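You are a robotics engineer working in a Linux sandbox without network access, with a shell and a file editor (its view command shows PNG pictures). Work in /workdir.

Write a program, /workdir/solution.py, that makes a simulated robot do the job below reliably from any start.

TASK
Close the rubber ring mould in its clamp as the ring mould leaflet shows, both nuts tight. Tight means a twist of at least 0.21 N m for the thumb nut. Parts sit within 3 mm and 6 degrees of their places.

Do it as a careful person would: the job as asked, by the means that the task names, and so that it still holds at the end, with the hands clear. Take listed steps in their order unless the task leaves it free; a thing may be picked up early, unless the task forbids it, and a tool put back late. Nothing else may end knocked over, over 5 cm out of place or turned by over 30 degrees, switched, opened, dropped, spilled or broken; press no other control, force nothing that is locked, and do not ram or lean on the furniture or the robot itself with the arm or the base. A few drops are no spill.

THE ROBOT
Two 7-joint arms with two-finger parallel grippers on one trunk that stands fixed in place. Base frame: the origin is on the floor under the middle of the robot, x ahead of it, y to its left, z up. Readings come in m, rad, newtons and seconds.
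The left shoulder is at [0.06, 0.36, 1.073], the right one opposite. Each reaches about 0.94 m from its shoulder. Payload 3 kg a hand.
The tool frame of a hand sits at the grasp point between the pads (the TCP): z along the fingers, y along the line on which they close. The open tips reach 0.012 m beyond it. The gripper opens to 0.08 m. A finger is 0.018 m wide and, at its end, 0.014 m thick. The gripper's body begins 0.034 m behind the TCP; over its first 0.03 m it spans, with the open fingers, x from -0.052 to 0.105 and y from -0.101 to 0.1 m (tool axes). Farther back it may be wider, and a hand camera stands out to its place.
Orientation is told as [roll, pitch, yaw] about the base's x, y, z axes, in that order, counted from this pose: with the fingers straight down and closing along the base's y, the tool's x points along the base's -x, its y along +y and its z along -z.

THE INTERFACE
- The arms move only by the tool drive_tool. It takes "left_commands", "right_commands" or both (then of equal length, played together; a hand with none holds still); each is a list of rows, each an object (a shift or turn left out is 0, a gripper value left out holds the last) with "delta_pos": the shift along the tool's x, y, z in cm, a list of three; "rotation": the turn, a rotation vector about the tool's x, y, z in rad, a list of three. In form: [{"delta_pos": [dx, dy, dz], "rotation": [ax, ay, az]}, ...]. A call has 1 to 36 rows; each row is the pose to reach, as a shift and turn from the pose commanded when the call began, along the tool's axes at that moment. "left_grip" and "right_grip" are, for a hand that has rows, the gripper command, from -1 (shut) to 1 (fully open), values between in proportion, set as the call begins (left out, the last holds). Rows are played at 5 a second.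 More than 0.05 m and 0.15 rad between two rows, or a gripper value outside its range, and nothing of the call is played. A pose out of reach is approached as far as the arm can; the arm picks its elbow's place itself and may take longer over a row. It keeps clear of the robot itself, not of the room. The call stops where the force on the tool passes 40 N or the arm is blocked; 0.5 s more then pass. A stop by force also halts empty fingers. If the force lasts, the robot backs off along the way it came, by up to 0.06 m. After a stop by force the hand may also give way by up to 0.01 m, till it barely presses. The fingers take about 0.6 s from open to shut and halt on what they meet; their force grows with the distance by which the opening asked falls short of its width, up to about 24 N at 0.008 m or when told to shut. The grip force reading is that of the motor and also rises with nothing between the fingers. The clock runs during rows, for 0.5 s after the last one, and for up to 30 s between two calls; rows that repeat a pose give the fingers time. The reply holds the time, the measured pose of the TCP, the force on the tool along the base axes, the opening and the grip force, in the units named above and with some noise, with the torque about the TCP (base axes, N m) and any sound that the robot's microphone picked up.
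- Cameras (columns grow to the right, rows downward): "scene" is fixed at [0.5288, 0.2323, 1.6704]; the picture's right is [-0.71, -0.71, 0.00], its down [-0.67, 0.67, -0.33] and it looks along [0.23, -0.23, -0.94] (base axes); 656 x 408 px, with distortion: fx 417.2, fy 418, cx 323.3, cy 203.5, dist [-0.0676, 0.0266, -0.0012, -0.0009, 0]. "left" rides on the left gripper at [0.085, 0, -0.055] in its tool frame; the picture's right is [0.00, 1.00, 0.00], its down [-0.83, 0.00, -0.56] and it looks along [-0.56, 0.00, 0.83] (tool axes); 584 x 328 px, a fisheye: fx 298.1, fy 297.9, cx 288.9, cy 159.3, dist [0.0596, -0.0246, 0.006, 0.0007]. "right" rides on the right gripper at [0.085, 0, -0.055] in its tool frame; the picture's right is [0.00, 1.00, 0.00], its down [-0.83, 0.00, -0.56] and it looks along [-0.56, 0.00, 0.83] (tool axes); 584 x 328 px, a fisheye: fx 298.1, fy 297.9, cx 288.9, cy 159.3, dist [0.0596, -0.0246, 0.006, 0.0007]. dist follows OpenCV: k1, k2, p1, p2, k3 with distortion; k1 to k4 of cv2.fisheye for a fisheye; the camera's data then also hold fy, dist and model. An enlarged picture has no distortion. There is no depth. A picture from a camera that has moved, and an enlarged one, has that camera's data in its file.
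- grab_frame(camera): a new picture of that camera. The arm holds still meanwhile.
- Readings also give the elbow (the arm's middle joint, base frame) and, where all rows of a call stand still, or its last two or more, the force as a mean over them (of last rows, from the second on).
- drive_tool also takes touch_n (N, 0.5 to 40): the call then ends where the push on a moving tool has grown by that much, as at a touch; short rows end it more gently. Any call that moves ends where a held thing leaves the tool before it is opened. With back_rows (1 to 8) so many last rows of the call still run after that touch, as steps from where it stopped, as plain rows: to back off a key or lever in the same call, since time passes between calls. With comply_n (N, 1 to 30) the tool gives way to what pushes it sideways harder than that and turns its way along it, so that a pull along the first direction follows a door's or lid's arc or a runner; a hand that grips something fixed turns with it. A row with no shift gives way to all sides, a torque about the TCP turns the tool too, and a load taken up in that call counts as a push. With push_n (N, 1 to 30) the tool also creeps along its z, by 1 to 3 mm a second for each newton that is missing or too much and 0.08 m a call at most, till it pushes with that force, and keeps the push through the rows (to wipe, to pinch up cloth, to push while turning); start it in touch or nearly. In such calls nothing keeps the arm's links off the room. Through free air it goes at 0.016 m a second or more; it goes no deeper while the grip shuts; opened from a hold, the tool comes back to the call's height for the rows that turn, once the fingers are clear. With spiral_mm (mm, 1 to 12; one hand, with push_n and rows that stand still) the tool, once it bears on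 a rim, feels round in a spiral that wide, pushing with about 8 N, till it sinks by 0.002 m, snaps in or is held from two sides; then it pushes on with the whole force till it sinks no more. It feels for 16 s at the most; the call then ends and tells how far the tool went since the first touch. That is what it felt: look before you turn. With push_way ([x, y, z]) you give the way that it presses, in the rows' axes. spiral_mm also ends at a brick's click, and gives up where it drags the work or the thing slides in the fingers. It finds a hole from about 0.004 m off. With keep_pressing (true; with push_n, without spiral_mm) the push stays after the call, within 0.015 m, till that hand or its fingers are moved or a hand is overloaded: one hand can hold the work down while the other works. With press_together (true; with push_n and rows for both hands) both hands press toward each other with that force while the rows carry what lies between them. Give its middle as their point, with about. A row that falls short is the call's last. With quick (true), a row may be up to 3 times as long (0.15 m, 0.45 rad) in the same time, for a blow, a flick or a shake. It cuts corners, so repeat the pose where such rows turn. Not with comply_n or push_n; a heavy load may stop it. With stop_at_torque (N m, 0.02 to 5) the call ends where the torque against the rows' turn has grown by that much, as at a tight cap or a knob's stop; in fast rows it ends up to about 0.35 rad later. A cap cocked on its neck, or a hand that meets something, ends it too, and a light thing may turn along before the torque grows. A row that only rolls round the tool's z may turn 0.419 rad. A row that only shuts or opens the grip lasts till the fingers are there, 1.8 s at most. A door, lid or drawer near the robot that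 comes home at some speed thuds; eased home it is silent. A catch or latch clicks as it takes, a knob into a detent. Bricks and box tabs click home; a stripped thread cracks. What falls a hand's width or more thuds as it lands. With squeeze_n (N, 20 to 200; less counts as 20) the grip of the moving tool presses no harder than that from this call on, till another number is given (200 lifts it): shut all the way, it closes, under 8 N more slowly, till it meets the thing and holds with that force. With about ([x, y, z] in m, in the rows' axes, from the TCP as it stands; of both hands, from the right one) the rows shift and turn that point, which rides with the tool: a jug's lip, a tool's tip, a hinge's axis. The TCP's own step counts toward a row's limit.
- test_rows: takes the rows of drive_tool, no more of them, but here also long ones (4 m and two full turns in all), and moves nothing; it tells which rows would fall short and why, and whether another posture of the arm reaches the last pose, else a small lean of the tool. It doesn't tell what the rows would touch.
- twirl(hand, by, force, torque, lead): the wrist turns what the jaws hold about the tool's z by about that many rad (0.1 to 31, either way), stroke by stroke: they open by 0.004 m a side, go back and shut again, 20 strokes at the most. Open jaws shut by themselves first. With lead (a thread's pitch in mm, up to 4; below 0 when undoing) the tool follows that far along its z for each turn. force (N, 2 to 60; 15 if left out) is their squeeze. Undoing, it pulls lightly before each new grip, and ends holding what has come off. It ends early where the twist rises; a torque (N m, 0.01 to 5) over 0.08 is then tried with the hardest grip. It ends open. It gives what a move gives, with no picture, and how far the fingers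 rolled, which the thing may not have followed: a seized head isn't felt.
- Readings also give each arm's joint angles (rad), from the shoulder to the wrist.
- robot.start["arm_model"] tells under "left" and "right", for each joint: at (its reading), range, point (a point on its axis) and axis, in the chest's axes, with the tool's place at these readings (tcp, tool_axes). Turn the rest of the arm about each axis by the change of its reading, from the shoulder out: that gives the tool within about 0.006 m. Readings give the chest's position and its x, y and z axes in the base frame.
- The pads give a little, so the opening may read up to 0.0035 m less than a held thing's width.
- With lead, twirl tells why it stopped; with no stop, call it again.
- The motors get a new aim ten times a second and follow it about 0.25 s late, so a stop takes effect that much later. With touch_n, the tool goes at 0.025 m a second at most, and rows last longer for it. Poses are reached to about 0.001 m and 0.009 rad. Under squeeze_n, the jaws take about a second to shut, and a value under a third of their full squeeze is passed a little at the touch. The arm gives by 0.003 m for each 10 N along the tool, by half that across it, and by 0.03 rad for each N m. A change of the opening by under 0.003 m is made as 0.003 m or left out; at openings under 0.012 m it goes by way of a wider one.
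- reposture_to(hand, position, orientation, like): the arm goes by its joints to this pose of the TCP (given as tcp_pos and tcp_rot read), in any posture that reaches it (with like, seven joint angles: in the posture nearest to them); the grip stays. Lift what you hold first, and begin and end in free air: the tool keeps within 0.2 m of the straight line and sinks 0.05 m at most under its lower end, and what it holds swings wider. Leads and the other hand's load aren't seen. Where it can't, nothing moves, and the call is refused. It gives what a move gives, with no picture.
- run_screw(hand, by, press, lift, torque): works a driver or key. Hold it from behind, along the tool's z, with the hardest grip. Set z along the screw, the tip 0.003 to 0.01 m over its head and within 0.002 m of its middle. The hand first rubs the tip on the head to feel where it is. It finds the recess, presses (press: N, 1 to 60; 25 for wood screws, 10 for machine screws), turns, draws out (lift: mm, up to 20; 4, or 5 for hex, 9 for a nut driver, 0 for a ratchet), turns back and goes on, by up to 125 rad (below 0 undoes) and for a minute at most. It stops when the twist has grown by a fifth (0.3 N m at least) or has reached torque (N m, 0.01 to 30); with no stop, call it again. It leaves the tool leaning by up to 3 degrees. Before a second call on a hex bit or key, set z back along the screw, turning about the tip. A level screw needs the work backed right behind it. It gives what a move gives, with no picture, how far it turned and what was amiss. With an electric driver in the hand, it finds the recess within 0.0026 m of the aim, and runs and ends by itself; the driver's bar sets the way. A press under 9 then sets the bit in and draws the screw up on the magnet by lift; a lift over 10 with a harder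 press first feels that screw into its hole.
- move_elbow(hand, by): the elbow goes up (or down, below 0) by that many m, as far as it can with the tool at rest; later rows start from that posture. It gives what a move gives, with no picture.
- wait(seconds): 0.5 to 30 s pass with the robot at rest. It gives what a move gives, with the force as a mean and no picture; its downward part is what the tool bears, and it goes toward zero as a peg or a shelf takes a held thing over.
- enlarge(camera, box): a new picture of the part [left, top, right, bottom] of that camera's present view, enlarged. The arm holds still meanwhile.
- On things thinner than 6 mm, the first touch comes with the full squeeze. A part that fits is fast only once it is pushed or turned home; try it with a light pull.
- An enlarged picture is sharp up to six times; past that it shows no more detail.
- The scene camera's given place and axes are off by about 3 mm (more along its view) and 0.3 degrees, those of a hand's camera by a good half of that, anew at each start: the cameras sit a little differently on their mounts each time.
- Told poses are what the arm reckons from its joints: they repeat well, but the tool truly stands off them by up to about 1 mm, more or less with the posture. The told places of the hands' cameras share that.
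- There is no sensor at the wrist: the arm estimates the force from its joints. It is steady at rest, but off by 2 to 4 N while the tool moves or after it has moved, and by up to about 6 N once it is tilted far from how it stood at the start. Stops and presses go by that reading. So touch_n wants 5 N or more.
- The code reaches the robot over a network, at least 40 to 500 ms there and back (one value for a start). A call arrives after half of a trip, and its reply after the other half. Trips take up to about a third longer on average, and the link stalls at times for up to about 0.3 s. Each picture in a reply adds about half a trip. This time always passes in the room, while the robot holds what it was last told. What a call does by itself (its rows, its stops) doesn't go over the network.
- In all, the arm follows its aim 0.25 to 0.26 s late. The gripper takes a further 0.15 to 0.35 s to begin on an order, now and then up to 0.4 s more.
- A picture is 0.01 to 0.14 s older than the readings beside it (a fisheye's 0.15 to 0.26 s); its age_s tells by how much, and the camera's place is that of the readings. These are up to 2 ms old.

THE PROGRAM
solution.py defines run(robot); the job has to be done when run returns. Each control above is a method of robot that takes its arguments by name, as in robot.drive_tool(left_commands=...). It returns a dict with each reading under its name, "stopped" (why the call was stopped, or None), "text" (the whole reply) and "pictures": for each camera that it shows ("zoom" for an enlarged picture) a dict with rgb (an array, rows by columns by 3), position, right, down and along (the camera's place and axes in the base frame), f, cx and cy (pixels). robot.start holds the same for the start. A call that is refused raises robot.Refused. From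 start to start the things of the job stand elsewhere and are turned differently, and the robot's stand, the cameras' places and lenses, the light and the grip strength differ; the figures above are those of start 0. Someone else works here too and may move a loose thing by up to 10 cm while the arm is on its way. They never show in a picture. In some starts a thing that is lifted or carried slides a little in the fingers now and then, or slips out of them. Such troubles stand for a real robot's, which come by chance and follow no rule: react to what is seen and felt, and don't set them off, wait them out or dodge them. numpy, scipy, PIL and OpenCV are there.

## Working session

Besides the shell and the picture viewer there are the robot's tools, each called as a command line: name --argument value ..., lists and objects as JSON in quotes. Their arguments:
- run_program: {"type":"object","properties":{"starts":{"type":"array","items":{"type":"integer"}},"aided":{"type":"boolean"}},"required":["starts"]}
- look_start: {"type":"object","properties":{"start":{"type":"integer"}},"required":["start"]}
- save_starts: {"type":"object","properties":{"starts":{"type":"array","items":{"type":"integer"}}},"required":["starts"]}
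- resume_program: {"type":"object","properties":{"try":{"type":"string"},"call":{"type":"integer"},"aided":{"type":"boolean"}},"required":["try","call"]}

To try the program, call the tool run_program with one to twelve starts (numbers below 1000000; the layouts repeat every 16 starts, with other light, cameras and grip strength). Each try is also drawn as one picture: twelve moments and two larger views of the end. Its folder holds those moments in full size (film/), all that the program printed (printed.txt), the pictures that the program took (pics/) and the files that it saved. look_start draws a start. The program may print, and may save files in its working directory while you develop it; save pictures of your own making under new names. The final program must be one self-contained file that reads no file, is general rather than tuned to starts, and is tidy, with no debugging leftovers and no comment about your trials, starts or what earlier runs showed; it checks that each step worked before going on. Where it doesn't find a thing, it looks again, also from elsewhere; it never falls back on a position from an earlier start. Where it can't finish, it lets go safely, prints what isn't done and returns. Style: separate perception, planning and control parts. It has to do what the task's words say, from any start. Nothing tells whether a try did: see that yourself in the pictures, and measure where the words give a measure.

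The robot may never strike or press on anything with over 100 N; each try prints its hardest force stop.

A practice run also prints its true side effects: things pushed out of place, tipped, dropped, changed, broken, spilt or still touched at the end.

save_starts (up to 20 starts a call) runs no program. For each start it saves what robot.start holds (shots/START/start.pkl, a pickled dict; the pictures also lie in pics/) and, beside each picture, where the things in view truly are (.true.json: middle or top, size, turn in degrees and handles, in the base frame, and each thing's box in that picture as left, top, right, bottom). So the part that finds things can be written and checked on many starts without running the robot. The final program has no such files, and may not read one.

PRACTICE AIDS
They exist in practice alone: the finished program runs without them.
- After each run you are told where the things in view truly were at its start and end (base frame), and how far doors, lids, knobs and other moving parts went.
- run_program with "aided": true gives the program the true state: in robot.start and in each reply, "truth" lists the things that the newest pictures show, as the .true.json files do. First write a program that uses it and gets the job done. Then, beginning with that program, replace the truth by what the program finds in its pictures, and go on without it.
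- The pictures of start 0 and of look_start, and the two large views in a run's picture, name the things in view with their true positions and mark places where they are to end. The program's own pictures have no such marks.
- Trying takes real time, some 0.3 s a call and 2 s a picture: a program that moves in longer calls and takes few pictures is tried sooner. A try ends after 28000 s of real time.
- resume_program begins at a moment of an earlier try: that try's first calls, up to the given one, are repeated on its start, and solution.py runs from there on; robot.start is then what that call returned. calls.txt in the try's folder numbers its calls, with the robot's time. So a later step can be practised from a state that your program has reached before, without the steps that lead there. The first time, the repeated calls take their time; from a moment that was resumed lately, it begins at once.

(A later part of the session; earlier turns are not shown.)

```bash
cd /workdir && cat src/47_plan.py src/50_hand.py
```

```text
FINGER_GAP = 4 * MM
HOVER = 45 * MM
TIP_HEIGHTS = {CLAMP: 13.5 * MM, YELLOW: 6 * MM, PINK: 2.5 * MM, PLATE: 2 * MM, STOUT: 10 * MM, SLIM: 10 * MM,
               NUT: 4 * MM, BUSH: 21 * MM}
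GRIP_OFFSETS = {CLAMP: (9 * MM,), YELLOW: (0.0, 6 * MM, -6 * MM), PINK: (0.0, 6 * MM, -6 * MM), PLATE: (0.0, 6 * MM, -6 * MM)}
TILTS = (0.0, -0.2, 0.2, -0.35, 0.35, -0.5, -0.65)
ALL_YAWS = np.radians(np.arange(0, 360, 15))


@lru_cache
def hand_skin(opening):
    """Points on the hand in the tool's frame; all but the fingers are drawn a little too large."""
    fingers = [solid.skin(5 * MM) for solid in hand_solids(opening) if all(solid is not part for part in HAND_BODY)]
    return np.concatenate(fingers + [solid.grown(3 * MM).skin(9 * MM) for solid in HAND_BODY + [HAND_CAMERA]])


@lru_cache
def footprint(shape):
    return np.unique(shape.solids[0].skin(10 * MM) * (1, 1, 0), axis=0)


class Terrain:
    """The height of all that stands on the table, widened by a tight, a fair and a wide margin."""

    def __init__(self, scene, without=()):
        heights = np.zeros(Grid.SHAPE, np.float32)
        skins = [transform(pose, solid.skin(1.0)) for solids, pose in scene.bodies(without) for solid in solids]
        for skin in sorted(skins, key=lambda points: points[:, 2].max()):
            Grid.paint(heights, skin, float(skin[:, 2].max() - scene.table))
        self.heights, self.table = np.maximum(heights, scene.clutter), scene.table
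        self.room = Grid.depth_inside((self.heights == 0) & scene.bare)
        sunk = np.where(self.heights > 0, self.heights, np.float32(-3 * MM))
        self.levels = [cv2.dilate(sunk, cv2.getStructuringElement(cv2.MORPH_ELLIPSE, (size, size))) for size in (3, 7, 13)]

    def clearances(self, points):
        cells = Grid.cells(points)
        return np.array([(points[:, 2] - level[cells]).min() for level in self.levels]) - self.table

    def room_around(self, shape, pose):
        """How wide a strip of bare table would lie around the part at this pose."""
        return float(self.room[Grid.cells(transform(pose, footprint(shape)))].min())


def pose_cost(reach, terrain, tool, skin):
    """Low for a pose well within reach and clear of everything, infinite for one that cannot be taken."""
    slack, roll_slack = reach.slack(tool), reach.roll_slack(tool)
    if slack < 0 or roll_slack < 0:
        return np.inf
    touching = terrain.clearances(transform(tool, skin)) < 0.5 * MM
    if touching[0]:
        return np.inf
    return 1.5 * touching[1] + 0.5 * touching[2] + 10 * max(0.0, 0.05 - slack) + 200 * max(0.0, 0.012 - slack) + 0.5 * max(0.0, 1 - roll_slack)


def route(reach, terrain, start, goal, skin, step):
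    """Poses that rise as far as needed, cross over all things, and come down on the goal."""
    for level in np.arange(min(start[2, 3], goal[2, 3]), terrain.table + 0.36, 10 * MM):
        first, last = (raised(pose, max(0.0, level - pose[2, 3])) for pose in (start, goal))
        if all(terrain.clearances(transform(pose, skin))[2] > 10 * MM for pose in [first] + reach.path(first, last, 12 * MM, 0.1)):
            corners = [start, first, last, goal]
            return [pose for a, b in zip(corners, corners[1:]) if not np.allclose(a, b) for pose in reach.path(a, b, step)]
    return reach.path(start, goal, step)


@dataclass
class Place:
    """Where a part is to go: a pose on a host, or on the table. It may first catch as high as entry above it."""

    offset: np.ndarray
    host: Thing = None
    entry: float = 0.0

    @property
    def pose(self):
        return self.offset if self.host is None else self.host.pose @ self.offset


@dataclass
class Move:
    """One pick and place; grip is the tool's pose in the part's frame."""

    side: str
    thing: Thing
    grip: np.ndarray
    place: Place
    cost: float


@dataclass
class Drag:
    """The fingertips are set down behind a thing, at the tool pose start, and draw it along the table by shift."""

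    side: str
    thing: Thing
    start: np.ndarray
    opening: float
    shift: np.ndarray
    cost: float


@dataclass
class Turn:
    """A part's turn in the job as foreseen: its place, what will stand around then, and the move that does it."""

    thing: Thing
    place: Place
    terrain: Terrain
    move: Move


def assembly_steps(scene):
    """The parts and their places, in the leaflet's order."""
    sunk = HALF_HEIGHT - BORE_DEPTH
    return [(scene.yellow, Place(flat_pose(z=BASE_TOP), scene.clamp, RIB_TOP - BASE_TOP)),
            (scene.stout, Place(flat_pose(*STOUT_BORE, sunk), scene.yellow, BORE_DEPTH)),
            (scene.slim, Place(flat_pose(*SLIM_BORE, sunk), scene.yellow, BORE_DEPTH)),
            (scene.pink, Place(flat_pose(z=HALF_HEIGHT), scene.yellow, STOUT.height - BORE_DEPTH)),
            (scene.plate, Place(flat_pose(z=PLATE_TOP - PLATE_HEIGHT), scene.clamp, STUD_TOP - PLATE_TOP + PLATE_HEIGHT)),
            *[(nut, Place(flat_pose(*stud, THREAD_START), scene.clamp, STUD_TOP - THREAD_START)) for nut, stud in zip(scene.nuts, STUDS)],
            (scene.bush, Place(flat_pose(*SPRUE, HALF_HEIGHT + PLATE_HEIGHT - STEM_LENGTH), scene.pink, STEM_LENGTH))]


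def grip_pose(shape, yaw, tilt=0.0, offset=0.0):
    height = TIP_HEIGHTS[shape] + FINGER_TIP * np.cos(tilt) + 9.5 * MM * abs(np.sin(tilt))
    return flat_pose(yaw=yaw) @ make_pose((-offset, 0, height), tool_axes(0.0, tilt))


def grip_yaws(shape):
    if shape.is_round:
        return ALL_YAWS
    return ALL_YAWS[1::2] if shape is NUT else (0.0, np.pi)


class Planner:
    """Chooses hands, grips, free spots and viewpoints."""

    def __init__(self, scene, reaches):
        self.scene, self.reaches = scene, reaches

    def grip_costs(self, side, terrain, shape, pose, yaws, tilt, offset):
        skin = hand_skin(shape.width + 2 * FINGER_GAP)
        costs = {yaw: pose_cost(self.reaches[side], terrain, pose @ grip_pose(shape, yaw, tilt, offset), skin) for yaw in yaws}
        return {yaw: cost for yaw, cost in costs.items() if np.isfinite(cost)}

    def move_to(self, thing, place, terrain):
        """The best single pick and place that takes the thing there, or None."""
        shape = thing.shape
        any_turn = shape.period < np.pi
        tilts = TILTS[:1] if shape is NUT and place.host else TILTS
        best = None
        for tilt, offset, side in itertools.product(tilts, GRIP_OFFSETS.get(shape, (0.0,)), self.reaches):
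            base = (8 if any_turn else 14) * abs(tilt) + 50 * abs(offset)
            if best and base >= best.cost:
                continue
            picks = self.grip_costs(side, terrain, shape, thing.pose, grip_yaws(shape), tilt, offset)
            puts = picks and self.grip_costs(side, terrain, shape, place.pose, ALL_YAWS if any_turn else (0.0, np.pi), tilt, offset)
            for (pick_yaw, pick_cost), (put_yaw, put_cost) in itertools.product(picks.items(), puts.items()):
                if any_turn or abs(wrapped(put_yaw - pick_yaw, shape.period)) < 0.01:
                    turn = abs(wrapped(yaw_of(place.pose) + put_yaw - yaw_of(thing.pose) - pick_yaw))
                    cost = base + pick_cost + put_cost + 0.1 * turn
                    if best is None or cost < best.cost:
                        turned = replace(place, offset=place.offset @ flat_pose(yaw=put_yaw - pick_yaw))
                        best = Move(side, thing, grip_pose(shape, pick_yaw, tilt, offset), turned, cost)
        return best

    def foresee(self):
        """Play the rest of the job through; returns each remaining part's turn."""
        turns = []
        with self.scene.supposing():
            for thing, place in assembly_steps(self.scene):
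                if thing not in self.scene.mounted:
                    terrain = Terrain(self.scene, [thing])
                    fixed = replace(place, host=Thing(place.host.shape, place.host.pose))
                    turns.append(Turn(thing, fixed, terrain, None if thing.pose is None else self.move_to(thing, place, terrain)))
                    thing.pose = place.pose
                    self.scene.mounted.append(thing)
        return turns

    def onward_cost(self, turn, pose):
        move = self.move_to(Thing(turn.thing.shape, pose), turn.place, turn.terrain)
        return move.cost if move else np.inf

    def free_spots(self, thing, terrain, turns, wanted):
        """Wanted poses on bare table, the nearest and roomiest first and no two alike, with their costs."""
        spots = []
        for shift in itertools.product(np.arange(-0.3, 0.301, 0.015), repeat=2):
            position = np.append(thing.position[:2] + shift, self.scene.table)
            if terrain.room[Grid.cells(position)] > thing.shape.width / 2 + 12 * MM:
                for turn in turns:
                    pose = flat_pose(*position, yaw_of(thing.pose) + turn)
                    room = terrain.room_around(thing.shape, pose)
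                    if room > 12 * MM:
                        spots.append((15 * np.hypot(*shift) + 0.5 * abs(turn) + 50 * max(0.0, 0.03 - room), turn, pose))
        given = []
        for cost, turn, pose in sorted(spots, key=lambda spot: spot[0]):
            if all(turn != other or np.linalg.norm(pose[:3, 3] - near) > 0.025 for other, near in given) and wanted(pose):
                given.append((turn, pose[:3, 3]))
                yield cost, pose

    def best_spot_move(self, thing, turns, wanted, cost_after):
        """The best of the first few moves of the thing to a free spot that let the job go on, or None."""
        terrain = Terrain(self.scene, self.scene.carried_with(thing))
        moves = []
        if self.move_to(thing, Place(thing.pose), terrain):
            for cost, pose in itertools.islice(self.free_spots(thing, terrain, turns, wanted), 300):
                move = self.move_to(thing, Place(pose), terrain)
                if move and np.isfinite(total := cost + move.cost + cost_after(move.place.pose)):
                    moves.append(replace(move, cost=total))
                if len(moves) == 14:
                    break
        return min(moves, key=lambda move: move.cost, default=None)

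    def upright_slacks(self, position):
        tool = make_pose(position + UP * 16 * MM, FINGERS_DOWN)
        return np.array([reach.slack(tool) for reach in self.reaches.values()])

    def move_aside(self, turn):
        """A move to a free spot from which the part can go straight to its place in its turn, or None."""
        able = self.upright_slacks(turn.place.pose[:3, 3]) > 0
        turns = (0.0,) if turn.thing.shape.period < np.pi else np.arange(-3, 5) * np.pi / 4
        return self.best_spot_move(turn.thing, turns, lambda pose: (self.upright_slacks(pose[:3, 3])[able] > 0.02).any(),
                                   lambda pose: self.onward_cost(turn, pose))

    def drag_clear(self, turn):
        """A drag that brings a flat part out to where it can be gripped, or None."""
        thing, drags = turn.thing, []
        terrain = Terrain(self.scene, [thing])
        for quarter, distance in itertools.product(range(4), np.arange(20, 100, 10) * MM):
            frame = thing.pose @ flat_pose(yaw=quarter * np.pi / 2)
            behind, across = np.abs(thing.shape.outline).max(0)[::-1 if quarter % 2 else 1]
            shift, opening = -distance * frame[:3, 0], min(1.2 * across, 0.06)
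            if min(terrain.room_around(thing.shape, shifted(thing.pose, share * shift)) for share in (0.3, 0.6, 1)) < 6 * MM:
                continue
            onward = self.onward_cost(turn, shifted(thing.pose, shift))
            for side, yaw, tilt in itertools.product(self.reaches, (0.0, np.pi), TILTS[:5] if np.isfinite(onward) else ()):
                lean = abs(np.sin(tilt))
                start = frame @ make_pose((behind + FINGER_GAP + 9.5 * MM, 0, 2 * MM + FINGER_TIP * np.cos(tilt) + 9.5 * MM * lean),
                                          tool_axes(yaw, tilt))
                costs = [pose_cost(self.reaches[side], terrain, shifted(start, share * shift), hand_skin(opening)) for share in (0, 0.5, 1.1)]
                drags.append(Drag(side, thing, start, opening, shift, onward + max(costs) + 3 * lean + 20 * distance))
        return min((drag for drag in drags if np.isfinite(drag.cost)), key=lambda drag: drag.cost, default=None)

    def stands_in_another(self, thing):
        return any(other.pose is not None and other.shape.width > thing.shape.width and other.covers(thing.position, 0.0)
                   for other in self.scene.loose)

    def studs_workable(self, pose, margin):
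        """Whether an upright tool reaches both studs and can turn right round on them."""
        sweep = np.concatenate([transform(grip_pose(NUT, yaw), hand_skin(0.04))[::3] for yaw in ALL_YAWS])
        seats = [transform(pose, (*stud, PLATE_TOP)) for stud in STUDS]
        return (all(self.upright_slacks(seat).max() > margin for seat in seats)
                and all((sweep[:, 2] + PLATE_TOP - self.scene.clutter[Grid.cells(sweep + seat)]).min() > 3 * margin for seat in seats))

    def nut_grip(self, nut, favoured):
        """The hand and its upright pose for turning a nut on its stud."""
        terrain, pose = Terrain(self.scene, [nut]), flat_pose(*nut.position, yaw_of(nut.pose))
        inward = yaw_of(flat_pose(yaw=np.arctan2(*(self.scene.clamp.position - nut.position)[1::-1])) @ inverse(pose))
        options = [(cost + 0.3 * (side != favoured) + 0.2 * abs(wrapped(yaw - inward)), side, yaw) for side in self.reaches
                   for yaw, cost in self.grip_costs(side, terrain, NUT, pose, grip_yaws(NUT), 0.0, 0.0).items()]
        if not options:
            raise Trouble("a nut is out of reach")
        _, side, yaw = min(options)
        return side, pose @ grip_pose(NUT, yaw)

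    def job_cost(self, clamp_pose):
        with self.scene.supposing():
            self.scene.move_stack(clamp_pose)
            return sum(min(turn.move.cost, 8.0) if turn.move else 8.0 for turn in self.foresee())

    def clamp_move(self):
        """A move of the clamp to where its nuts can be turned; None if it stands so already."""
        if self.studs_workable(self.scene.clamp.pose, 7 * MM):
            return None
        move = self.best_spot_move(self.scene.clamp, np.arange(-3, 4) * 0.45, lambda pose: self.studs_workable(pose, 16 * MM), self.job_cost)
        if move is None and not self.studs_workable(self.scene.clamp.pose, 0.0):
            raise Trouble("there is no spot at which the clamp's nuts can be turned")
        return move

    def next_move(self):
        """What to do next: make room for a part that could not be taken in its turn, or else mount the next one."""
        turns = self.foresee()
        for turn in turns:
            if turn.thing.pose is not None and (turn.move is None or self.stands_in_another(turn.thing)):
                move = self.move_aside(turn) or (self.drag_clear(turn) if turn.thing.shape.period >= np.pi else None)
                if move:
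                    return move
        if turns[0].move is None:
            raise Trouble(f"the {turns[0].thing.name} cannot be brought to its place")
        return turns[0].move


# ======================================================================================
# Control
# ======================================================================================

class Lost(Trouble):
    """Something is not where it was thought to be."""


def camera_pose(picture):
    axes = Rotation.from_matrix(np.array([picture["right"], picture["down"], picture["along"]]).T).as_matrix()
    return make_pose(picture["position"], axes)


class Hand:
    """One arm with its gripper and its camera."""

    ROWS_PER_CALL, REST_ROWS = 34, 2
    TOUCH = 7.0

    def __init__(self, robot, side):
        self.robot, self.side, self.reading = robot, side, robot.start
        self.reach = Reach(robot.start["arm_model"][side], np.array(robot.start["chest position"]))
        self.lens = robot.start["pictures"][side]
        self.camera_on_tool = inverse(self.pose) @ camera_pose(self.lens)
        self.viewpoints = Viewpoints(self.reach, self.camera_on_tool)
        self.mount_error, self.calibrated = np.eye(4), False
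        self.load, self.load_pose = None, None

    def read(self, name):
        return np.array(self.reading[f"{self.side}_{name}"])

    @property
    def pose(self):
        return make_pose(self.read("tcp_pos"), Rotation.from_euler("xyz", self.read("tcp_rot")).as_matrix() @ FINGERS_DOWN)

    @property
    def opening(self):
        return float(self.read("gripper_width"))

    @property
    def blockers(self):
        """The hand's solids and its load's, with their poses in the tool's frame."""
        return [(hand_solids(self.opening), np.eye(4))] + ([(self.load.solids, self.load_pose)] if self.load else [])

    @property
    def skin(self):
        load = [transform(self.load_pose, solid.skin(8 * MM)) for solid in self.load.solids] if self.load else []
        return np.concatenate([hand_skin(round(self.opening, 3))] + load)

    def holds(self, shape):
        return -4.5 * MM < self.opening - shape.width < 2.5 * MM

    def play(self, poses, grip=None, **options):
        """One call through the poses, which count from the measured pose; returns why it was stopped, or None."""
        steps = [inverse(self.pose) @ pose for pose in poses]
        rows = [{"delta_pos": (100 * step[:3, 3]).tolist(), "rotation": rotation_vector(step).tolist()} for step in steps]
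        if grip is not None:
            options[f"{self.side}_grip"] = grip
        self.reading = self.robot.drive_tool(**{f"{self.side}_commands": rows}, **options)
        if self.load and not self.holds(self.load):
            self.load = None
            raise Lost("the part slipped out of the fingers")
        return self.reading["stopped"]

    def follow(self, poses, grip=None):
        """Go through the poses in free air and come to rest on the last."""
        for first in range(0, len(poses), self.ROWS_PER_CALL):
            stretch = poses[first:first + self.ROWS_PER_CALL]
            for _ in range(3):
                if self.play(stretch + [stretch[-1]] * self.REST_ROWS, grip):
                    raise Lost(f"the {self.side} hand met something on its way")
                if self.is_at(stretch[-1], 3 * MM):
                    break
                stretch = self.reach.path(self.pose, stretch[-1], 0.03)[:self.ROWS_PER_CALL]
            if not self.is_at(stretch[-1], 5 * MM):
                raise Trouble(f"the {self.side} arm fell short of a pose")

    def is_at(self, pose, tolerance):
        error = pose_difference(pose, self.pose)
        return np.abs(error[:3]).max() < tolerance and np.abs(error[3:]).max() < 11 * tolerance

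    def travel(self, goal, terrain, opening=None):
        skin = self.skin if opening is None else np.concatenate([self.skin, hand_skin(opening)])
        poses = route(self.reach, terrain, self.pose, goal, skin, 0.03 if self.load else 0.042)
        self.follow(poses, None if opening is None else 2 * opening / FULL_OPENING - 1)

    def rise(self, height):
        self.follow(self.reach.path(self.pose, raised(self.pose, height), 0.015))

    def settle(self, goal):
        """Go straight to a pose nearby and take out what error is left."""
        for _ in range(3):
            if self.is_at(goal, 0.6 * MM):
                return
            self.follow(self.reach.path(self.pose, goal, 0.015))

    def feel_along(self, shift):
        """Go by the shift until something is touched; returns whether it was."""
        count = min(int(np.ceil(np.linalg.norm(shift) / (5 * MM))), self.ROWS_PER_CALL)
        return bool(self.play([shifted(self.pose, shift * (row + 1) / count) for row in range(count)], touch_n=self.TOUCH))

    def press(self, force, **options):
        """Press straight down where the tool stands."""
        self.play([self.pose] * 5, push_n=force, push_way=(-UP @ self.pose[:3, :3]).tolist(), **options)

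    def open_to(self, opening):
        self.load = None
        self.play([self.pose], 2 * opening / FULL_OPENING - 1)

    def grip(self, shape, load_pose):
        self.play([self.pose], -1.0)
        if not self.holds(shape):
            raise Lost(f"the fingers did not close on the {shape.name}")
        self.load, self.load_pose = shape.squeezed_to(self.opening), load_pose

    def twirl(self, angle, torque):
        """Turn a nut clockwise by the angle; returns whether the twist rose to the torque first."""
        while angle > 0.15:
            self.reading = self.robot.twirl(hand=self.side, by=min(angle, 31.0), torque=torque, lead=THREAD_PITCH / MM)
            reason = self.reading["stopped"]
            if reason and "twist" in reason:
                return True
            if reason or self.reading["fingers rolled"] < 0.1:
                raise Trouble(f"a nut could not be turned ({reason})")
            angle -= self.reading["fingers rolled"]
        return False

    def look(self, points=None):
        """An undistorted picture that takes in the points, or as much as the lens does."""
        size = np.array(self.lens["rgb"].shape[1::-1])
        middle, half = size / 2, size[1] / 2
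        if points is not None:
            local = transform(inverse(self.pose @ self.camera_on_tool), points)
            off_axis = np.arctan2(np.linalg.norm(local[:, :2], axis=1), local[:, 2])
            pixels = (self.lens["cx"], self.lens["cy"]) + self.lens["f"] * off_axis[:, None] * unit(local[:, :2])
            low, high = np.clip(pixels.min(0), 0, size), np.clip(pixels.max(0), 0, size)
            middle, half = (low + high) / 2, np.clip((high - low).max() / 2 + 14, size[0] / 12, half)
        corner = np.rint(np.clip(middle - half, 0, size - 2 * int(half))).astype(int)
        box = [*corner.tolist(), *(corner + 2 * int(half)).tolist()]
        picture = self.robot.enlarge(camera=self.side, box=box)["pictures"]["zoom"]
        return View(picture, camera_pose(picture) @ self.mount_error, [(solids, self.pose @ pose) for solids, pose in self.blockers])

    def refit_load(self, view, others):
        """Measure how the load sits in the fingers; returns whether the view bears it out."""
        bare = copy.copy(view)
        bare.blockers = view.blockers[:1]
        pose, support = fit_held(bare, self.load, self.pose @ self.load_pose, self.pose[:3, :3], others)
        if support > FAIR_SUPPORT:
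            self.load_pose = inverse(self.pose) @ pose
        return support > FAIR_SUPPORT
```

```bash
cd /workdir && cat src/60_job.py dev_hook.py resume.py
```

```text
def corners_of(*bodies):
    return np.concatenate([transform(pose, solid.skin(1.0)) for solids, pose in bodies for solid in solids])


class Job:
    """Carries the steps out, looking before and checking after each."""

    TROUBLES_ALLOWED = 14
    STAND_OFF, SAFE_HEIGHT = 5 * MM, STUD_TOP + 15 * MM
    NUT_PLAY = 0.7 * MM
    RUNNING_TORQUE, SNUG_TORQUE, LEAST_TORQUE, FULL_TORQUE = 0.08, 0.2, 0.3, 0.42
    SIDE_STEPS = ((0, 0), (1.4, 0), (-1.4, 0), (0, 1.6), (0, -1.6))

    def __init__(self, robot):
        self.robot = robot
        self.hands = {side: Hand(robot, side) for side in ("right", "left")}
        self.scene = Scene()
        self.planner = Planner(self.scene, {side: hand.reach for side, hand in self.hands.items()})
        self.working_side = None
        self.label_known = self.nuts_tight = False

    def terrain(self):
        return Terrain(self.scene)

    def park(self, hand):
        shoulder = hand.reach.shoulder
        rest = make_pose(shoulder + (0.32, 0.14 * np.sign(shoulder[1]), 0.0), FINGERS_DOWN)
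        if not hand.is_at(rest, 0.02):
            self.fly(hand, rest)

    def fly(self, hand, goal):
        if self.scene.clutter is None:
            hand.follow(hand.reach.path(hand.pose, goal, 0.042), grip=1.0)
        else:
            hand.travel(goal, self.terrain(), FULL_OPENING)

    def take_hand(self, side):
        for other in self.hands.values():
            if other.side != side:
                self.park(other)
        self.working_side = side
        return self.hands[side]

    # ---- looking ----

    def survey(self):
        """Look the table over with both hands, and again from elsewhere if something is not found."""
        views = []
        for round_number in range(len(Viewpoints.SURVEY_ROUNDS)):
            for side in self.hands:
                hand = self.take_hand(side)
                for tool in hand.viewpoints.survey(round_number, hand.reach.shoulder[2] + 0.097):
                    self.fly(hand, tool)
                    views.append(hand.look())
            missing = self.scene.survey(views)
            if not missing:
                return
        if self.scene.clamp in missing:
            raise Lost("the clamp was not found")

    def calibrate(self, hand):
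        """Find how the camera sits on the hand, and the table's height, from views all round one part."""
        scene, terrain = self.scene, self.terrain()
        rounds = {thing: hand.viewpoints.all_round(thing.position, terrain) for thing in (scene.pink, scene.yellow, scene.plate)
                  if thing in scene.loose and thing.pose is not None}
        thing = max(rounds, key=lambda thing: len(rounds[thing]) + 2 * min(hand.reach.slack(thing.pose @ grip_pose(PINK, 0)), 0.15), default=None)
        if thing is None or len(rounds[thing]) < 3:
            return None
        self.take_hand(hand.side)
        hand.mount_error, views = np.eye(4), []
        for tool in rounds[thing]:
            self.fly(hand, tool)
            views.append(hand.look(corners_of((thing.shape.solids, thing.pose))))
        others = scene.bodies_near(thing.position, [thing])
        fits = [fit_mount(views, thing.shape, thing.pose @ flat_pose(yaw=turn), others) for turn in look_alike_turns(thing.shape)]
        error, pose, support = max(fits, key=lambda fit: fit[2])
        if support < CLEAR_SUPPORT or np.linalg.norm(error[:3, 3]) > 7 * MM:
            raise Lost(f"the views of the {thing.name} do not agree")
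        hand.mount_error, hand.calibrated = error, True
        thing.pose = flat_pose(*pose[:2, 3], scene.table, yaw_of(pose))
        return pose[2, 3]

    def calibrate_cameras(self):
        heights = [self.calibrate(hand) for hand in reversed(self.hands.values()) if not hand.calibrated]
        heights = [height for height in heights if height is not None]
        if heights:
            self.scene.set_table(float(np.mean(heights)))

    def look_at_stack(self, hand):
        view = hand.look(corners_of(*[(thing.shape.solids, thing.pose) for thing in self.scene.stack]))
        if not self.scene.update_stack([view]):
            raise Lost("the clamp is not where it was")
        return view

    def read_label(self):
        """Turn the clamp's frame so that the sprue comes to lie at the side with the label."""
        clamp, terrain, shares = self.scene.clamp, self.terrain(), {}
        for side in (-1, 1):
            face, normal = transform(clamp.pose, (0, side * 0.03, 6 * MM)), side * clamp.pose[:3, 1]
            views = {name: hand.viewpoints.facing(face, normal, terrain) for name, hand in self.hands.items()}
            names = [name for name, tool in views.items() if tool is not None]
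            if names and not any(share is not None and abs(share - 0.5) > 0.42 for share in shares.values()):
                name = max(names, key=lambda name: self.hands[name].reach.slack(views[name]))
                hand = self.take_hand(name)
                self.fly(hand, views[name])
                shares[side] = self.scene.label_share(self.look_at_stack(hand), side)
        if all(share is None for share in shares.values()):
            raise Lost("neither long side of the clamp could be seen")
        front, back = (0.55 if shares.get(side) is None else shares[side] for side in (-1, 1))
        if back > front:
            clamp.pose = clamp.pose @ flat_pose(yaw=np.pi)
        self.label_known = True

    def look_before_touching(self, hand, thing, tool, opening):
        """Hover over the tool pose and find the thing again; returns the tool pose to suit."""
        before = thing.pose
        hand.travel(raised(tool, HOVER + (0.035 if thing is self.scene.clamp else 0.0)), self.terrain(), opening)
        if thing is self.scene.clamp:
            self.look_at_stack(hand)
        elif not self.scene.update_loose(thing, hand.look(corners_of(([solid.grown(4 * MM) for solid in thing.shape.solids], before)))):
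            raise Lost(f"the {thing.name} is not where it was")
        if np.abs(pose_difference(thing.pose, before) / np.repeat((10 * MM, 0.3), 3)).max() > 1:
            raise Trouble(f"the {thing.name} lies otherwise than was planned for")
        return thing.pose @ inverse(before) @ tool

    # ---- handling ----

    def come_down(self, hand, thing, tool):
        """Lower the fingers beside the thing, feeling for anything in the way."""
        height = max(thing.shape.height - TIP_HEIGHTS[thing.shape], 6 * MM) + self.STAND_OFF
        hand.settle(raised(tool, height))
        if hand.feel_along(UP * (tool[2, 3] - hand.pose[2, 3])) and hand.pose[2, 3] - tool[2, 3] > 2 * MM:
            raise Lost(f"the fingers came down on something at the {thing.name}")

    def drag(self, drag):
        hand, thing = self.take_hand(drag.side), drag.thing
        self.come_down(hand, thing, self.look_before_touching(hand, thing, drag.start, drag.opening))
        stroke = drag.shift + FINGER_GAP * unit(drag.shift)
        hand.follow(hand.reach.path(hand.pose, shifted(hand.pose, stroke), 6 * MM))
        hand.follow([shifted(hand.pose, -FINGER_GAP * unit(drag.shift))])
        hand.rise(HOVER)
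        thing.pose = shifted(thing.pose, drag.shift)

    def pick(self, hand, move):
        thing = move.thing
        self.come_down(hand, thing, self.look_before_touching(hand, thing, thing.pose @ move.grip, thing.shape.width + 2 * FINGER_GAP))
        load_pose = inverse(hand.pose) @ thing.pose
        load_pose[1, 3] = (inverse(move.grip))[1, 3]
        load_pose[:3, :3] = inverse(move.grip)[:3, :3]
        hand.grip(thing.shape, load_pose)
        self.scene.held = thing
        hand.rise(15 * MM)

    def over(self, hand, place, height):
        """The tool's pose at which its load is so high above the place."""
        return raised(place.pose, height) @ inverse(hand.load_pose)

    def measure_load(self, hand, place):
        """Measure in one picture how the load sits in the fingers and where its place is."""
        solids = [solid.grown(4 * MM) for solid in hand.load.solids]
        view = hand.look(corners_of((solids, hand.pose @ hand.load_pose), (solids, place.pose)))
        if not hand.refit_load(view, self.scene.bodies_near(place.pose[:3, 3])):
            raise Trouble(f"the {hand.load.name} has shifted in the fingers")
        if place.host and self.scene.mounted:
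            self.scene.update_stack([view], IN_STACK, 2 * MM)

    def line_up(self, hand, place):
        """Bring the load above where it enters its place, with a look at the clamp on the way."""
        if place.host:
            terrain = self.terrain()
            hand.travel(hand.viewpoints.of_stack(self.scene, self.over(hand, place, 0.0), terrain, hand.skin, hand.blockers), terrain)
            self.look_at_stack(hand)
        hand.travel(self.over(hand, place, place.entry + 15 * MM), self.terrain())
        self.measure_load(hand, place)

    def gap_left(self, hand, place):
        return hand.pose[2, 3] - self.over(hand, place, 0.0)[2, 3]

    def pressed_home(self, hand, place, force, **options):
        hand.press(force, **options)
        self.measure_load(hand, place)
        return self.gap_left(hand, place) < 2.2 * MM

    def push_home(self, hand, place):
        """Lower the load into its place; where it catches, feel round for the way in or try a little to the side."""
        for shift in self.SIDE_STEPS:
            aside = replace(place, offset=place.offset @ flat_pose(*np.multiply(shift, MM)))
            hand.settle(self.over(hand, aside, place.entry + 3 * MM))
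            hand.feel_along(-UP * (self.gap_left(hand, place) + 4 * MM))
            if place.host is None or self.pressed_home(hand, place, 12.0):
                return
            if not hand.load.soft and self.pressed_home(hand, place, 14.0, spiral_mm=3):
                return
            if self.gap_left(hand, place) < place.entry - 3 * MM and self.pressed_home(hand, place, 25.0):
                return
            hand.rise(place.entry + 8 * MM - self.gap_left(hand, place))
        raise Trouble(f"the {hand.load.name} does not go home")

    def let_go(self, hand, thing, pose):
        hand.open_to(thing.shape.width + 2 * FINGER_GAP)
        self.scene.put(thing, pose)
        self.scene.held = None
        hand.rise(HOVER)

    def carry_out(self, move):
        hand, thing, place = self.take_hand(move.side), move.thing, move.place
        self.pick(hand, move)
        self.line_up(hand, place)
        self.push_home(hand, place)
        self.let_go(hand, thing, place.pose)
        if place.host:
            self.scene.mounted.append(thing)
            self.look_at_stack(hand)

    # ---- the nuts ----

    def look_at_nut(self, nut):
        """Hover over a nut on its stud and measure it; returns the hand that is to turn it."""
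        side, tool = self.planner.nut_grip(nut, self.working_side)
        hand = self.take_hand(side)
        hand.travel(raised(tool, HOVER), self.terrain(), NUT.width + 4 * FINGER_GAP)
        if not self.scene.update_nut(nut, self.look_at_stack(hand)):
            raise Lost("a nut is not on its stud")
        return hand

    def turn_nut(self, hand, nut, travel, torque):
        """Turn the nut down by the travel at the most; returns whether the twist rose to the torque."""
        yaw = yaw_of(nut.pose) + np.pi / 12
        yaw += np.round(wrapped(yaw_of(hand.pose @ make_pose(axes=FINGERS_DOWN)) - yaw) / NUT.period) * NUT.period
        self.come_down(hand, nut, flat_pose(*nut.position) @ grip_pose(NUT, yaw))
        height = hand.pose[2, 3]
        rose = hand.twirl(2 * np.pi * travel / THREAD_PITCH, torque)
        nut.pose = raised(nut.pose, max(hand.pose[2, 3] - height, -self.scene.play_under(nut)))
        hand.rise(HOVER)
        return rose

    def run_down(self, nut):
        """Run the nut down to just above the plate, which it would tip if it bore on it alone; returns the hand over it."""
        for _ in range(4):
            hand = self.look_at_nut(nut)
            if self.scene.play_under(nut) < 2 * self.NUT_PLAY:
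                return hand
            self.turn_nut(hand, nut, self.scene.play_under(nut) - self.NUT_PLAY, self.RUNNING_TORQUE)
        raise Trouble("a nut does not run down")

    def tighten(self, nut, torque):
        """Turn the nut until its twist reaches the torque or, where the fingers slip first, one that is still ample."""
        for asked in (torque, torque, self.LEAST_TORQUE, self.LEAST_TORQUE):
            hand = self.look_at_nut(nut)
            if self.turn_nut(hand, nut, max(self.scene.play_under(nut), 0.0) + self.NUT_PLAY, min(asked, torque)):
                return
        raise Trouble("a nut does not come tight")

    def fasten(self):
        """Run both nuts down, then tighten them by turns so that the plate stays level."""
        first, second = self.scene.nuts
        self.run_down(second)
        hand = self.run_down(first)
        self.turn_nut(hand, first, self.scene.play_under(first) + 0.2 * MM, self.RUNNING_TORQUE)
        self.tighten(second, self.SNUG_TORQUE)
        for nut in (first, second, first):
            self.tighten(nut, self.FULL_TORQUE)
        self.look_at_nut(first)
        if max(map(self.scene.play_under, self.scene.nuts)) > self.NUT_PLAY:
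            raise Trouble("a nut has jammed above the plate")
        self.nuts_tight = True

    # ---- the whole job ----

    def put_back(self, hand):
        """Take the load back to where it was picked up, high enough to pass over anything."""
        thing = self.scene.held
        above = self.over(hand, Place(thing.pose), self.SAFE_HEIGHT)
        hand.rise(max(above[2, 3] - hand.pose[2, 3], 1 * MM))
        hand.travel(above, self.terrain())
        hand.feel_along(-UP * (self.SAFE_HEIGHT + 4 * MM))

    def get_clear(self, put_back=True):
        """Put down what is held, and lift the open hands above all things."""
        for hand in self.hands.values():
            if hand.load and put_back:
                self.put_back(hand)
            below = 0.0 if self.scene.table is None else self.scene.table + self.SAFE_HEIGHT + FINGER_TIP - hand.pose[2, 3]
            if below > 0:
                hand.open_to(min(hand.opening + 2 * FINGER_GAP, FULL_OPENING))
                hand.rise(below + 5 * MM)
        self.scene.held = None

    def assemble(self):
        while len(self.scene.mounted) < len(self.scene.parts):
            if self.scene.nuts[-1] in self.scene.mounted and not self.nuts_tight:
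                self.fasten()
            move = self.planner.clamp_move()
            if move is None and not self.label_known:
                self.read_label()
            move = move or self.planner.next_move()
            if isinstance(move, Drag):
                self.drag(move)
            else:
                self.carry_out(move)

    def withdraw(self):
        """Leave the table with empty hands."""
        for _ in range(3):
            with self.surviving():
                self.get_clear()
                for hand in self.hands.values():
                    self.park(hand)
                return
        for hand in self.hands.values():
            if hand.load:
                with self.surviving():
                    hand.feel_along(UP * (self.scene.table - hand.pose[2, 3]))
                    self.get_clear(put_back=False)

    @contextmanager
    def surviving(self):
        try:
            yield
        except (Trouble, self.robot.Refused) as trouble:
            print(f"Set back: {trouble}.")

    def left_to_do(self):
        steps = [f"the {part.name} is not in its place" for part in self.scene.parts if part not in self.scene.mounted]
        return steps + ([] if self.nuts_tight else ["the nuts are not tight"])

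    def run(self):
        for _ in range(self.TROUBLES_ALLOWED):
            if self.left_to_do():
                with self.surviving():
                    self.get_clear()
                    self.survey()
                    self.calibrate_cameras()
                    self.assemble()
        self.withdraw()
        print(f"Not done: {'; '.join(self.left_to_do())}." if self.left_to_do() else "The mould is closed and both nuts are tight.")


def run(robot):
    Job(robot).run()


# ---------------- dev ----------------
import pickle, traceback, time, json
np.set_printoptions(precision=1, suppress=True, linewidth=200)
TN={'yellow mould half':'yellow mould half','pink mould half':'pink mould half','pressure plate':'pressure plate','clamp':'mould clamp','slim core':'slim brass core','stout core':'stout brass core','sprue bush':'brass sprue bush','thumb nut':'thumb nut'}
class Spy:
    def __init__(s,robot):
        s.r=robot;s.start=robot.start;s.Refused=robot.Refused;s.n=0;s.truth=robot.start.get('truth');s.t=0;s.log=open('log.txt','w')
    def __getattr__(s,name):
        f=getattr(s.r,name)
        def call(**k):
            r=f(**k);s.n+=1
            if r.get('truth'): s.truth=r['truth']
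            s.t=r.get('time',s.t)
            if name!='enlarge':
                side=k.get('hand') or ('left' if 'left_commands' in k else 'right')
                opt={a:(round(b,2) if isinstance(b,float) else b) for a,b in k.items() if 'commands' not in a and a!='push_way'}
                g=lambda n:np.array(r.get(f'{side}_{n}',0))
                tail=' '.join(l for l in r['text'].split('\n') if not l.startswith(('left_','right_','chest','time','stops so far')) and 'joints allow' not in l)[:400].replace('the force on the tool changed by as much as was asked','TOUCH').split('; the commanded pose now')[0]
                s.say(f"  {name} {side[0]} n={len(k.get(side+'_commands',[]))} {opt} p={g('tcp_pos')*1e3} F={g('contact_force')} Mz={g('moment')[2] if g('moment').size>1 else 0:.2f} w={g('gripper_width')*1e3:.1f} j3={g('joint angles')[2]:.2f} j7={g('joint angles')[6]:.2f} ez={g('elbow')[2]:.2f} | {tail}")
            return r
        return call
    def say(s,x): s.log.write(f'{s.n:3d} {s.t:5.0f} {x}\n');s.log.flush()
def terr(spy,shape,pose):
    c=[t for t in (spy.truth or []) if t['name']==TN[shape.name]]
    if not c: return ''
    mid=transform(pose,UP*(0.036 if shape.name=='clamp' else shape.height/2))
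    t=min(c,key=lambda t:np.linalg.norm(np.array(t['centre'])-mid))
    return f"err={(mid-t['centre'])*1e3} {np.degrees(wrapped(yaw_of(pose)-np.radians(t['yaw']),2*np.pi if shape.name=='clamp' else shape.period)) if shape.period else 0:.1f}"
VIEWS=[]
def install(spy):
    global fit_pose
    _fit=fit_pose
    def fit(views,shape,pose,leeway,others=(),*a,**k):
        p,s=_fit(views,shape,pose,leeway,others,*a,**k)
        if not QUIET: 
            spy.say(f"    fit {shape.name} v{len(views)} sup={s:.2f} d={pose_difference(p,pose)[:3]*1e3} r={np.degrees(pose_difference(p,pose)[3:])} {terr(spy,shape,p)}")
            VIEWS.append((spy.n,views[-1],shape,pose,p,s,list(others)))
        return p,s
    fit_pose=fit
    def wrap(cls,name,quiet=False,show=lambda *a:''):
        f=getattr(cls,name)
        def g(self,*a,**k):
            if quiet: QUIET.append(1)
            else: spy.say(f'{name} {show(*a)}')
            try: r=f(self,*a,**k)
            finally:
                if quiet: QUIET.pop()
            if quiet: spy.say(f'{name} -> {[t.name for t in r] if isinstance(r,list) else r}')
            return r
        setattr(cls,name,g)
    wrap(Scene,'survey',True);wrap(Scene,'label_share',True);wrap(Job,'calibrate',True)
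    _ml=Job.measure_load
    def ml(self,hand,place):
        b=hand.pose@hand.load_pose;_ml(self,hand,place);a=hand.pose@hand.load_pose
        spy.say(f'    MEAS slid={pose_difference(a,b)[:3]*1e3} off={pose_difference(a,place.pose)[:3]*1e3} r={np.degrees(pose_difference(a,place.pose)[3:])}')
    Job.measure_load=ml
    _un=Scene.update_nut
    def un(self,nut,view):
        QUIET.append(1);ok=_un(self,nut,view);QUIET.pop()
        p,s=fit_pose([view],NUT,nut.pose,ON_STUD,self.bodies_near(nut.position,[nut]))
        spy.say(f"    NUT ok={ok} play={self.play_under(nut)*1e3:.2f} {[(t['name'][:5],t['foot_top_z'],t['tilt'],t['yaw']) for t in (spy.truth or []) if ('nut' in t['name'] or 'plate' in t['name']) and t['centre'][2]>.78]}")
        return ok
    Scene.update_nut=un
    wrap(Job,'carry_out',show=lambda m:f"{m.thing.name} {m.side} cost={m.cost:.1f} host={m.place.host and m.place.host.name} tilt={np.pi-lean_of(m.grip):.2f}")
    for n in('drag','line_up','push_home','let_go','read_label','run_down','fasten','put_back','tighten','withdraw'):
        if hasattr(Job,n): wrap(Job,n,show=lambda *a:' '.join(str(x) for x in a if isinstance(x,Exception)))
QUIET=[]
def dump():
    out=[]
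    for n,v,sh,p0,p,s,o in VIEWS:
        out.append(dict(n=n,jpg=cv2.imencode('.jpg',v.rgb,[1,92])[1],f=v.focal,c=v.centre,camera=v.camera,name=sh.name,p0=p0,p=p,s=s,
            px=v.project(transform(p,visible_edges(v,sh,p,o)[:,:3])).astype(np.float32)))
    pickle.dump(out,open('fits.pkl','wb'))
STATES={};RESUME=None
def things(job): return [job.scene.clamp]+job.scene.parts
def checkpoint(job,spy,start):
    sc=job.scene;T=things(job)
    STATES[spy.n]=dict(poses=[t.pose for t in T],mounted=[T.index(t) for t in sc.mounted],table=sc.table,clutter=sc.clutter.astype(np.float16),bare=np.packbits(sc.bare),
        mounts={s:h.mount_error for s,h in job.hands.items()},flags={k:v for k,v in vars(job).items() if isinstance(v,(bool,str,int,float))},start=start)
def restore(job,st,spy):
    sc=job.scene;T=things(job)
    for t,p in zip(T,st['poses']): t.pose=p
    sc.mounted=[T[i] for i in st['mounted']];sc.table=st['table'];sc.clutter=st['clutter'].astype(np.float32)
    sc.bare=np.unpackbits(st['bare']).reshape(Grid.SHAPE)>0
    for s,h in job.hands.items(): h.mount_error=st['mounts'][s];h.calibrated=True;h.reading=spy.r.start
    vars(job).update(st['flags'])
def run(robot):
    global print
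    import zlib,base64
    spy=Spy(robot);install(spy)
    _print=print
    def print(*a):
        spy.say('PRINT '+' '.join(map(str,a)));_print(spy.n,*a)
    if RESUME:
        spy.n,st=pickle.loads(zlib.decompress(base64.b64decode(RESUME)));start=st['start']
        spy.start=dict(start,pictures={s:dict(p,rgb=np.zeros((328,584,3),np.uint8)) for s,p in start['pictures'].items()})
    else:
        start={k:v for k,v in robot.start.items() if k not in('truth','pictures')}
        start['pictures']={s:{k:v for k,v in robot.start['pictures'][s].items() if k!='rgb'} for s in('left','right')}
    job=Job(spy)
    for name in('carry_out','fasten','drag','run_down','tighten'):
        def w(name=name,f=getattr(Job,name,None)):
            def g(self,*a,**k):
                checkpoint(self,spy,start);return f(self,*a,**k)
            return g
        if hasattr(Job,name): setattr(Job,name,w())
    try:
        if RESUME:
            restore(job,st,spy)
            _s=Job.survey;_g=Job.get_clear
            def skip(self): Job.survey=_s;Job.get_clear=_g
            Job.survey=skip;Job.get_clear=lambda self:None
        if 'experiment' in globals(): experiment(job,spy)
        else: job.run()
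    except BaseException as e:
        spy.say(traceback.format_exc());print('EXC',repr(e))
        if job.scene.clutter is not None: checkpoint(job,spy,start)
    dump();open('states.z','wb').write(zlib.compress(pickle.dumps(STATES)))
import sys,pickle,zlib,base64,glob
run,n=sys.argv[1],int(sys.argv[2])
S=pickle.loads(zlib.decompress(open(f'/workdir/runs/{run}/states.z','rb').read()));print(sorted(S))
src=''.join(open(f).read() for f in sorted(glob.glob('/workdir/src/*.py')))+open('/workdir/dev_hook.py').read()
src+="\nRESUME=%r\n"%base64.b64encode(zlib.compress(pickle.dumps((n,S[n])))).decode()
for f in sys.argv[3:]: src+=open(f).read()
open('/workdir/solution.py','w').write(src)
```

```bash
cd /workdir && cat ev.sh mv.sh lg.sh sv.py; grep -n "carry_out" runs/022_start43/log.txt | head -5; awk '/carry_out sprue/{f=1} f{print; n++} n>24{exit}' runs/022_start43/log.txt | cut -c1-250
```

```text
#!/bin/bash
# usage: ev.sh run [from] [to]
W=400 ./lg.sh $1 ${2:-0} ${3:-9999} | sed -E "s/stops so far: [0-9]+, the hardest at [0-9]+ N//" | grep -E "carry_out|PRINT|NUT|twirl|spiral|drag|Error|survey -> \[[a-z]" | sed -E 's/hand: (right|left), //;s/, lead: 1.25//;s/F=[^|]*//;s/\(press, \[[^]]*\], /(/;s/\(thumb, \[([^,]*),[^]]*\], /(\1 /g;s/the twist at the wrist rose to the torque asked for/ROSE/;s/np.float64//;s/fingers rolled//;s/ n=0//' | cut -c1-${W:-150}
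#!/bin/bash
W=300 ./lg.sh $1 $2 $3 | grep -v -E "grip: 1.0| fit " | sed -E 's/Mz=[^ ]* //;s/j3=[^|]*//;s/stopped in row//;s/\((left|right) hand\)//;s/stops so far: [0-9]+, the hardest at [0-9]+ N//' | cut -c1-${W:-150}
#!/bin/bash
# usage: lg.sh run from-call [to-call]
awk -v a=$2 -v b=${3:-9999} '$1+0>=a && $1+0<=b && $1 ~ /^[0-9]+$/ || /Trouble|Lost|Error/' runs/$1/log.txt | sed "s/drive_tool //;s/ mould half//;s/'//g;s/  */ /g" | cut -c1-${W:-200}
# usage: sv.py RUN first last x y [half]  -> crops round a table point in the run's pictures
import sys; from dl import *
def views_between(run,a,b,width=0.08):
    out=[]
    for f in sorted(glob.glob(f'/workdir/runs/{run}/pics/*_zoom.png')):
        n=int(f.split('/')[-1].split('_')[0])
        if a<=n<=b:
            j=json.load(open(f[:-3]+'json'));j['rgb']=cv2.imread(f)[...,::-1]
            c=cam(j);v=View(j,c,[(hand_solids(width),c@inverse(CAM_ON_TOOL))]);v.n=n;out.append(v)
    return out
def crop(v,p,half=0.06,size=240,im=None):
    c=v.project(np.array(p));r=half*v.focal[0]/v.local(np.array(p))[2]
    M=np.array([[size/2/r,0,size/2-c[0]*size/2/r],[0,size/2/r,size/2-c[1]*size/2/r]])
    return cv2.warpAffine(v.rgb if im is None else im,M,(size,size),flags=cv2.INTER_CUBIC)
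if __name__=='__main__':
    V=views_between(sys.argv[1],int(sys.argv[2]),int(sys.argv[3]));p=(float(sys.argv[4]),float(sys.argv[5]),0.75)
    V=[v for v in V if v.contains(v.project(np.array(p)))];print([v.n for v in V],V[0].rgb.shape)
    mont([crop(v,p,float(sys.argv[6]) if len(sys.argv)>6 else 0.06) for v in V],'v/a.png',5,1)
34: 47   129 carry_out sprue bush right cost=0.9 host=None tilt=0.00
74: 61   158 carry_out yellow mould half left cost=2.8 host=clamp tilt=0.00
103: 81   196 carry_out stout core left cost=0.0 host=yellow mould half tilt=0.00
160:127   296 carry_out slim core right cost=0.0 host=yellow mould half tilt=0.00
200:148   343 carry_out pink mould half right cost=0.1 host=yellow mould half tilt=0.00
 47   129 carry_out sprue bush right cost=0.9 host=None tilt=0.00
 48   137   drive_tool r n=29 {'right_grip': -0.4} p=[514.1 -33.3 818.8] F=[-0.4  0.5  0.4] Mz=-0.04 w=24.2 j3=0.47 j7=0.93 ez=1.31 | 
 49   137     fit stout core v1 sup=0.07 d=[ 0.3 -1.5 -0.7] r=[-0. -0. -0.] err=[-100.9 -241.1    0.5] 0.0
 49   137     fit stout core v1 sup=0.59 d=[ 7.3  0.1 -7.4] r=[-0.  0. -0.] err=[ -84.6 -239.6   -6.2] 0.0
 49   137     fit slim core v1 sup=0.10 d=[-3.2  0.  -0.8] r=[-0. -0. -0.] err=[-60.4 -89.6   0.4] 0.0
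 49   137     fit slim core v1 sup=0.12 d=[-5.9 -0.3  9. ] r=[0. 0. 0.] err=[-53.9 -90.   10.3] 0.0
 49   137     fit sprue bush v1 sup=0.93 d=[-0.7  0.1  0.5] r=[-0.  0. -0.] err=[0.1 0.4 1.2] 0.0
 50   140   drive_tool r n=4 {} p=[512.7 -33.1 791.6] F=[-0.6  1.2  1.2] Mz=0.13 w=24.2 j3=0.45 j7=0.97 ez=1.30 | 
 51   141   drive_tool r n=3 {} p=[512.9 -34.5 792.6] F=[-0.4  0.6  1.1] Mz=-0.13 w=24.2 j3=0.45 j7=0.97 ez=1.30 | 
 52   143   drive_tool r n=3 {} p=[513.7 -33.3 791.7] F=[1.2 0.6 0.3] Mz=0.02 w=24.2 j3=0.45 j7=0.97 ez=1.30 | 
 53   144   drive_tool r n=4 {'touch_n': 7.0} p=[513.1 -32.9 773.9] F=[-0.4 -0.4  0.9] Mz=0.04 w=24.2 j3=0.42 j7=0.99 ez=1.29 | 
 54   146   drive_tool r n=1 {'right_grip': -1.0} p=[513.1 -32.8 774.2] F=[-0.5  0.   0.7] Mz=-0.05 w=14.9 j3=0.43 j7=0.98 ez=1.29 | 
 55   148   drive_tool r n=4 {} p=[513.3 -33.  789. ] F=[ 0.2 -0.7  0.4] Mz=-0.10 w=14.9 j3=0.45 j7=0.96 ez=1.30 | 
 55   148 line_up 
 56   150   drive_tool r n=6 {} p=[543.9 -79.2 789. ] F=[-0.9 -0.4  0.8] Mz=0.20 w=14.9 j3=0.43 j7=0.86 ez=1.30 | 
 57   150     fit sprue bush v1 sup=0.73 d=[ 0.5 -0.7 -0.1] r=[-1.4 -0.7 -0. ] err=[0.2 0.6 1.2] 0.0
 57   150     fit sprue bush v1 sup=0.72 d=[ 0.6 -0.7  2.9] r=[-1.4 -0.7 -0. ] err=[0.2 0.6 1.2] 0.0
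 57   150     fit sprue bush v1 sup=0.16 d=[-1.7 -0.8 -4.5] r=[-0.1  8.2  0. ] err=[ 0.6  0.1 -9.4] 0.0
 57   150     fit sprue bush v1 sup=0.64 d=[-2.  -0.7  0.2] r=[-1.3 -3.5 -0. ] err=[-3.1  0.5  4.5] 0.0
 57   150     fit sprue bush v1 sup=0.16 d=[-0.7 -0.8 -1.5] r=[-0.   4.9  0. ] err=[ 0.7  0.  -9.2] 0.0
 57   150     fit sprue bush v1 sup=0.17 d=[-1.8  0.1  4.1] r=[ 0.1 -6.7  0. ] err=[-3.9  0.8 -6.6] 0.0
 57   150     fit sprue bush v1 sup=0.63 d=[-2.  -0.7  3.2] r=[ -1.2 -12.1  -0. ] err=[-3.1  0.4  4.5] 0.0
 57   150     fit sprue bush v1 sup=0.74 d=[ 0.4 -0.7  2.9] r=[-1.4 -9.2 -0. ] err=[0.1 0.6 1.3] 0.0
 57   150     fit sprue bush v1 sup=0.44 d=[ 0.5 -0.7  6.7] r=[ -0.1 -12.7  -0. ] err=[-0.8  0.2  1.9] 0.0
 57   150     fit sprue bush v1 sup=0.36 d=[-3.5 -0.6  1. ] r=[-0.2  8.3  0. ] err=[1.3 0.2 4.6] 0.0
```

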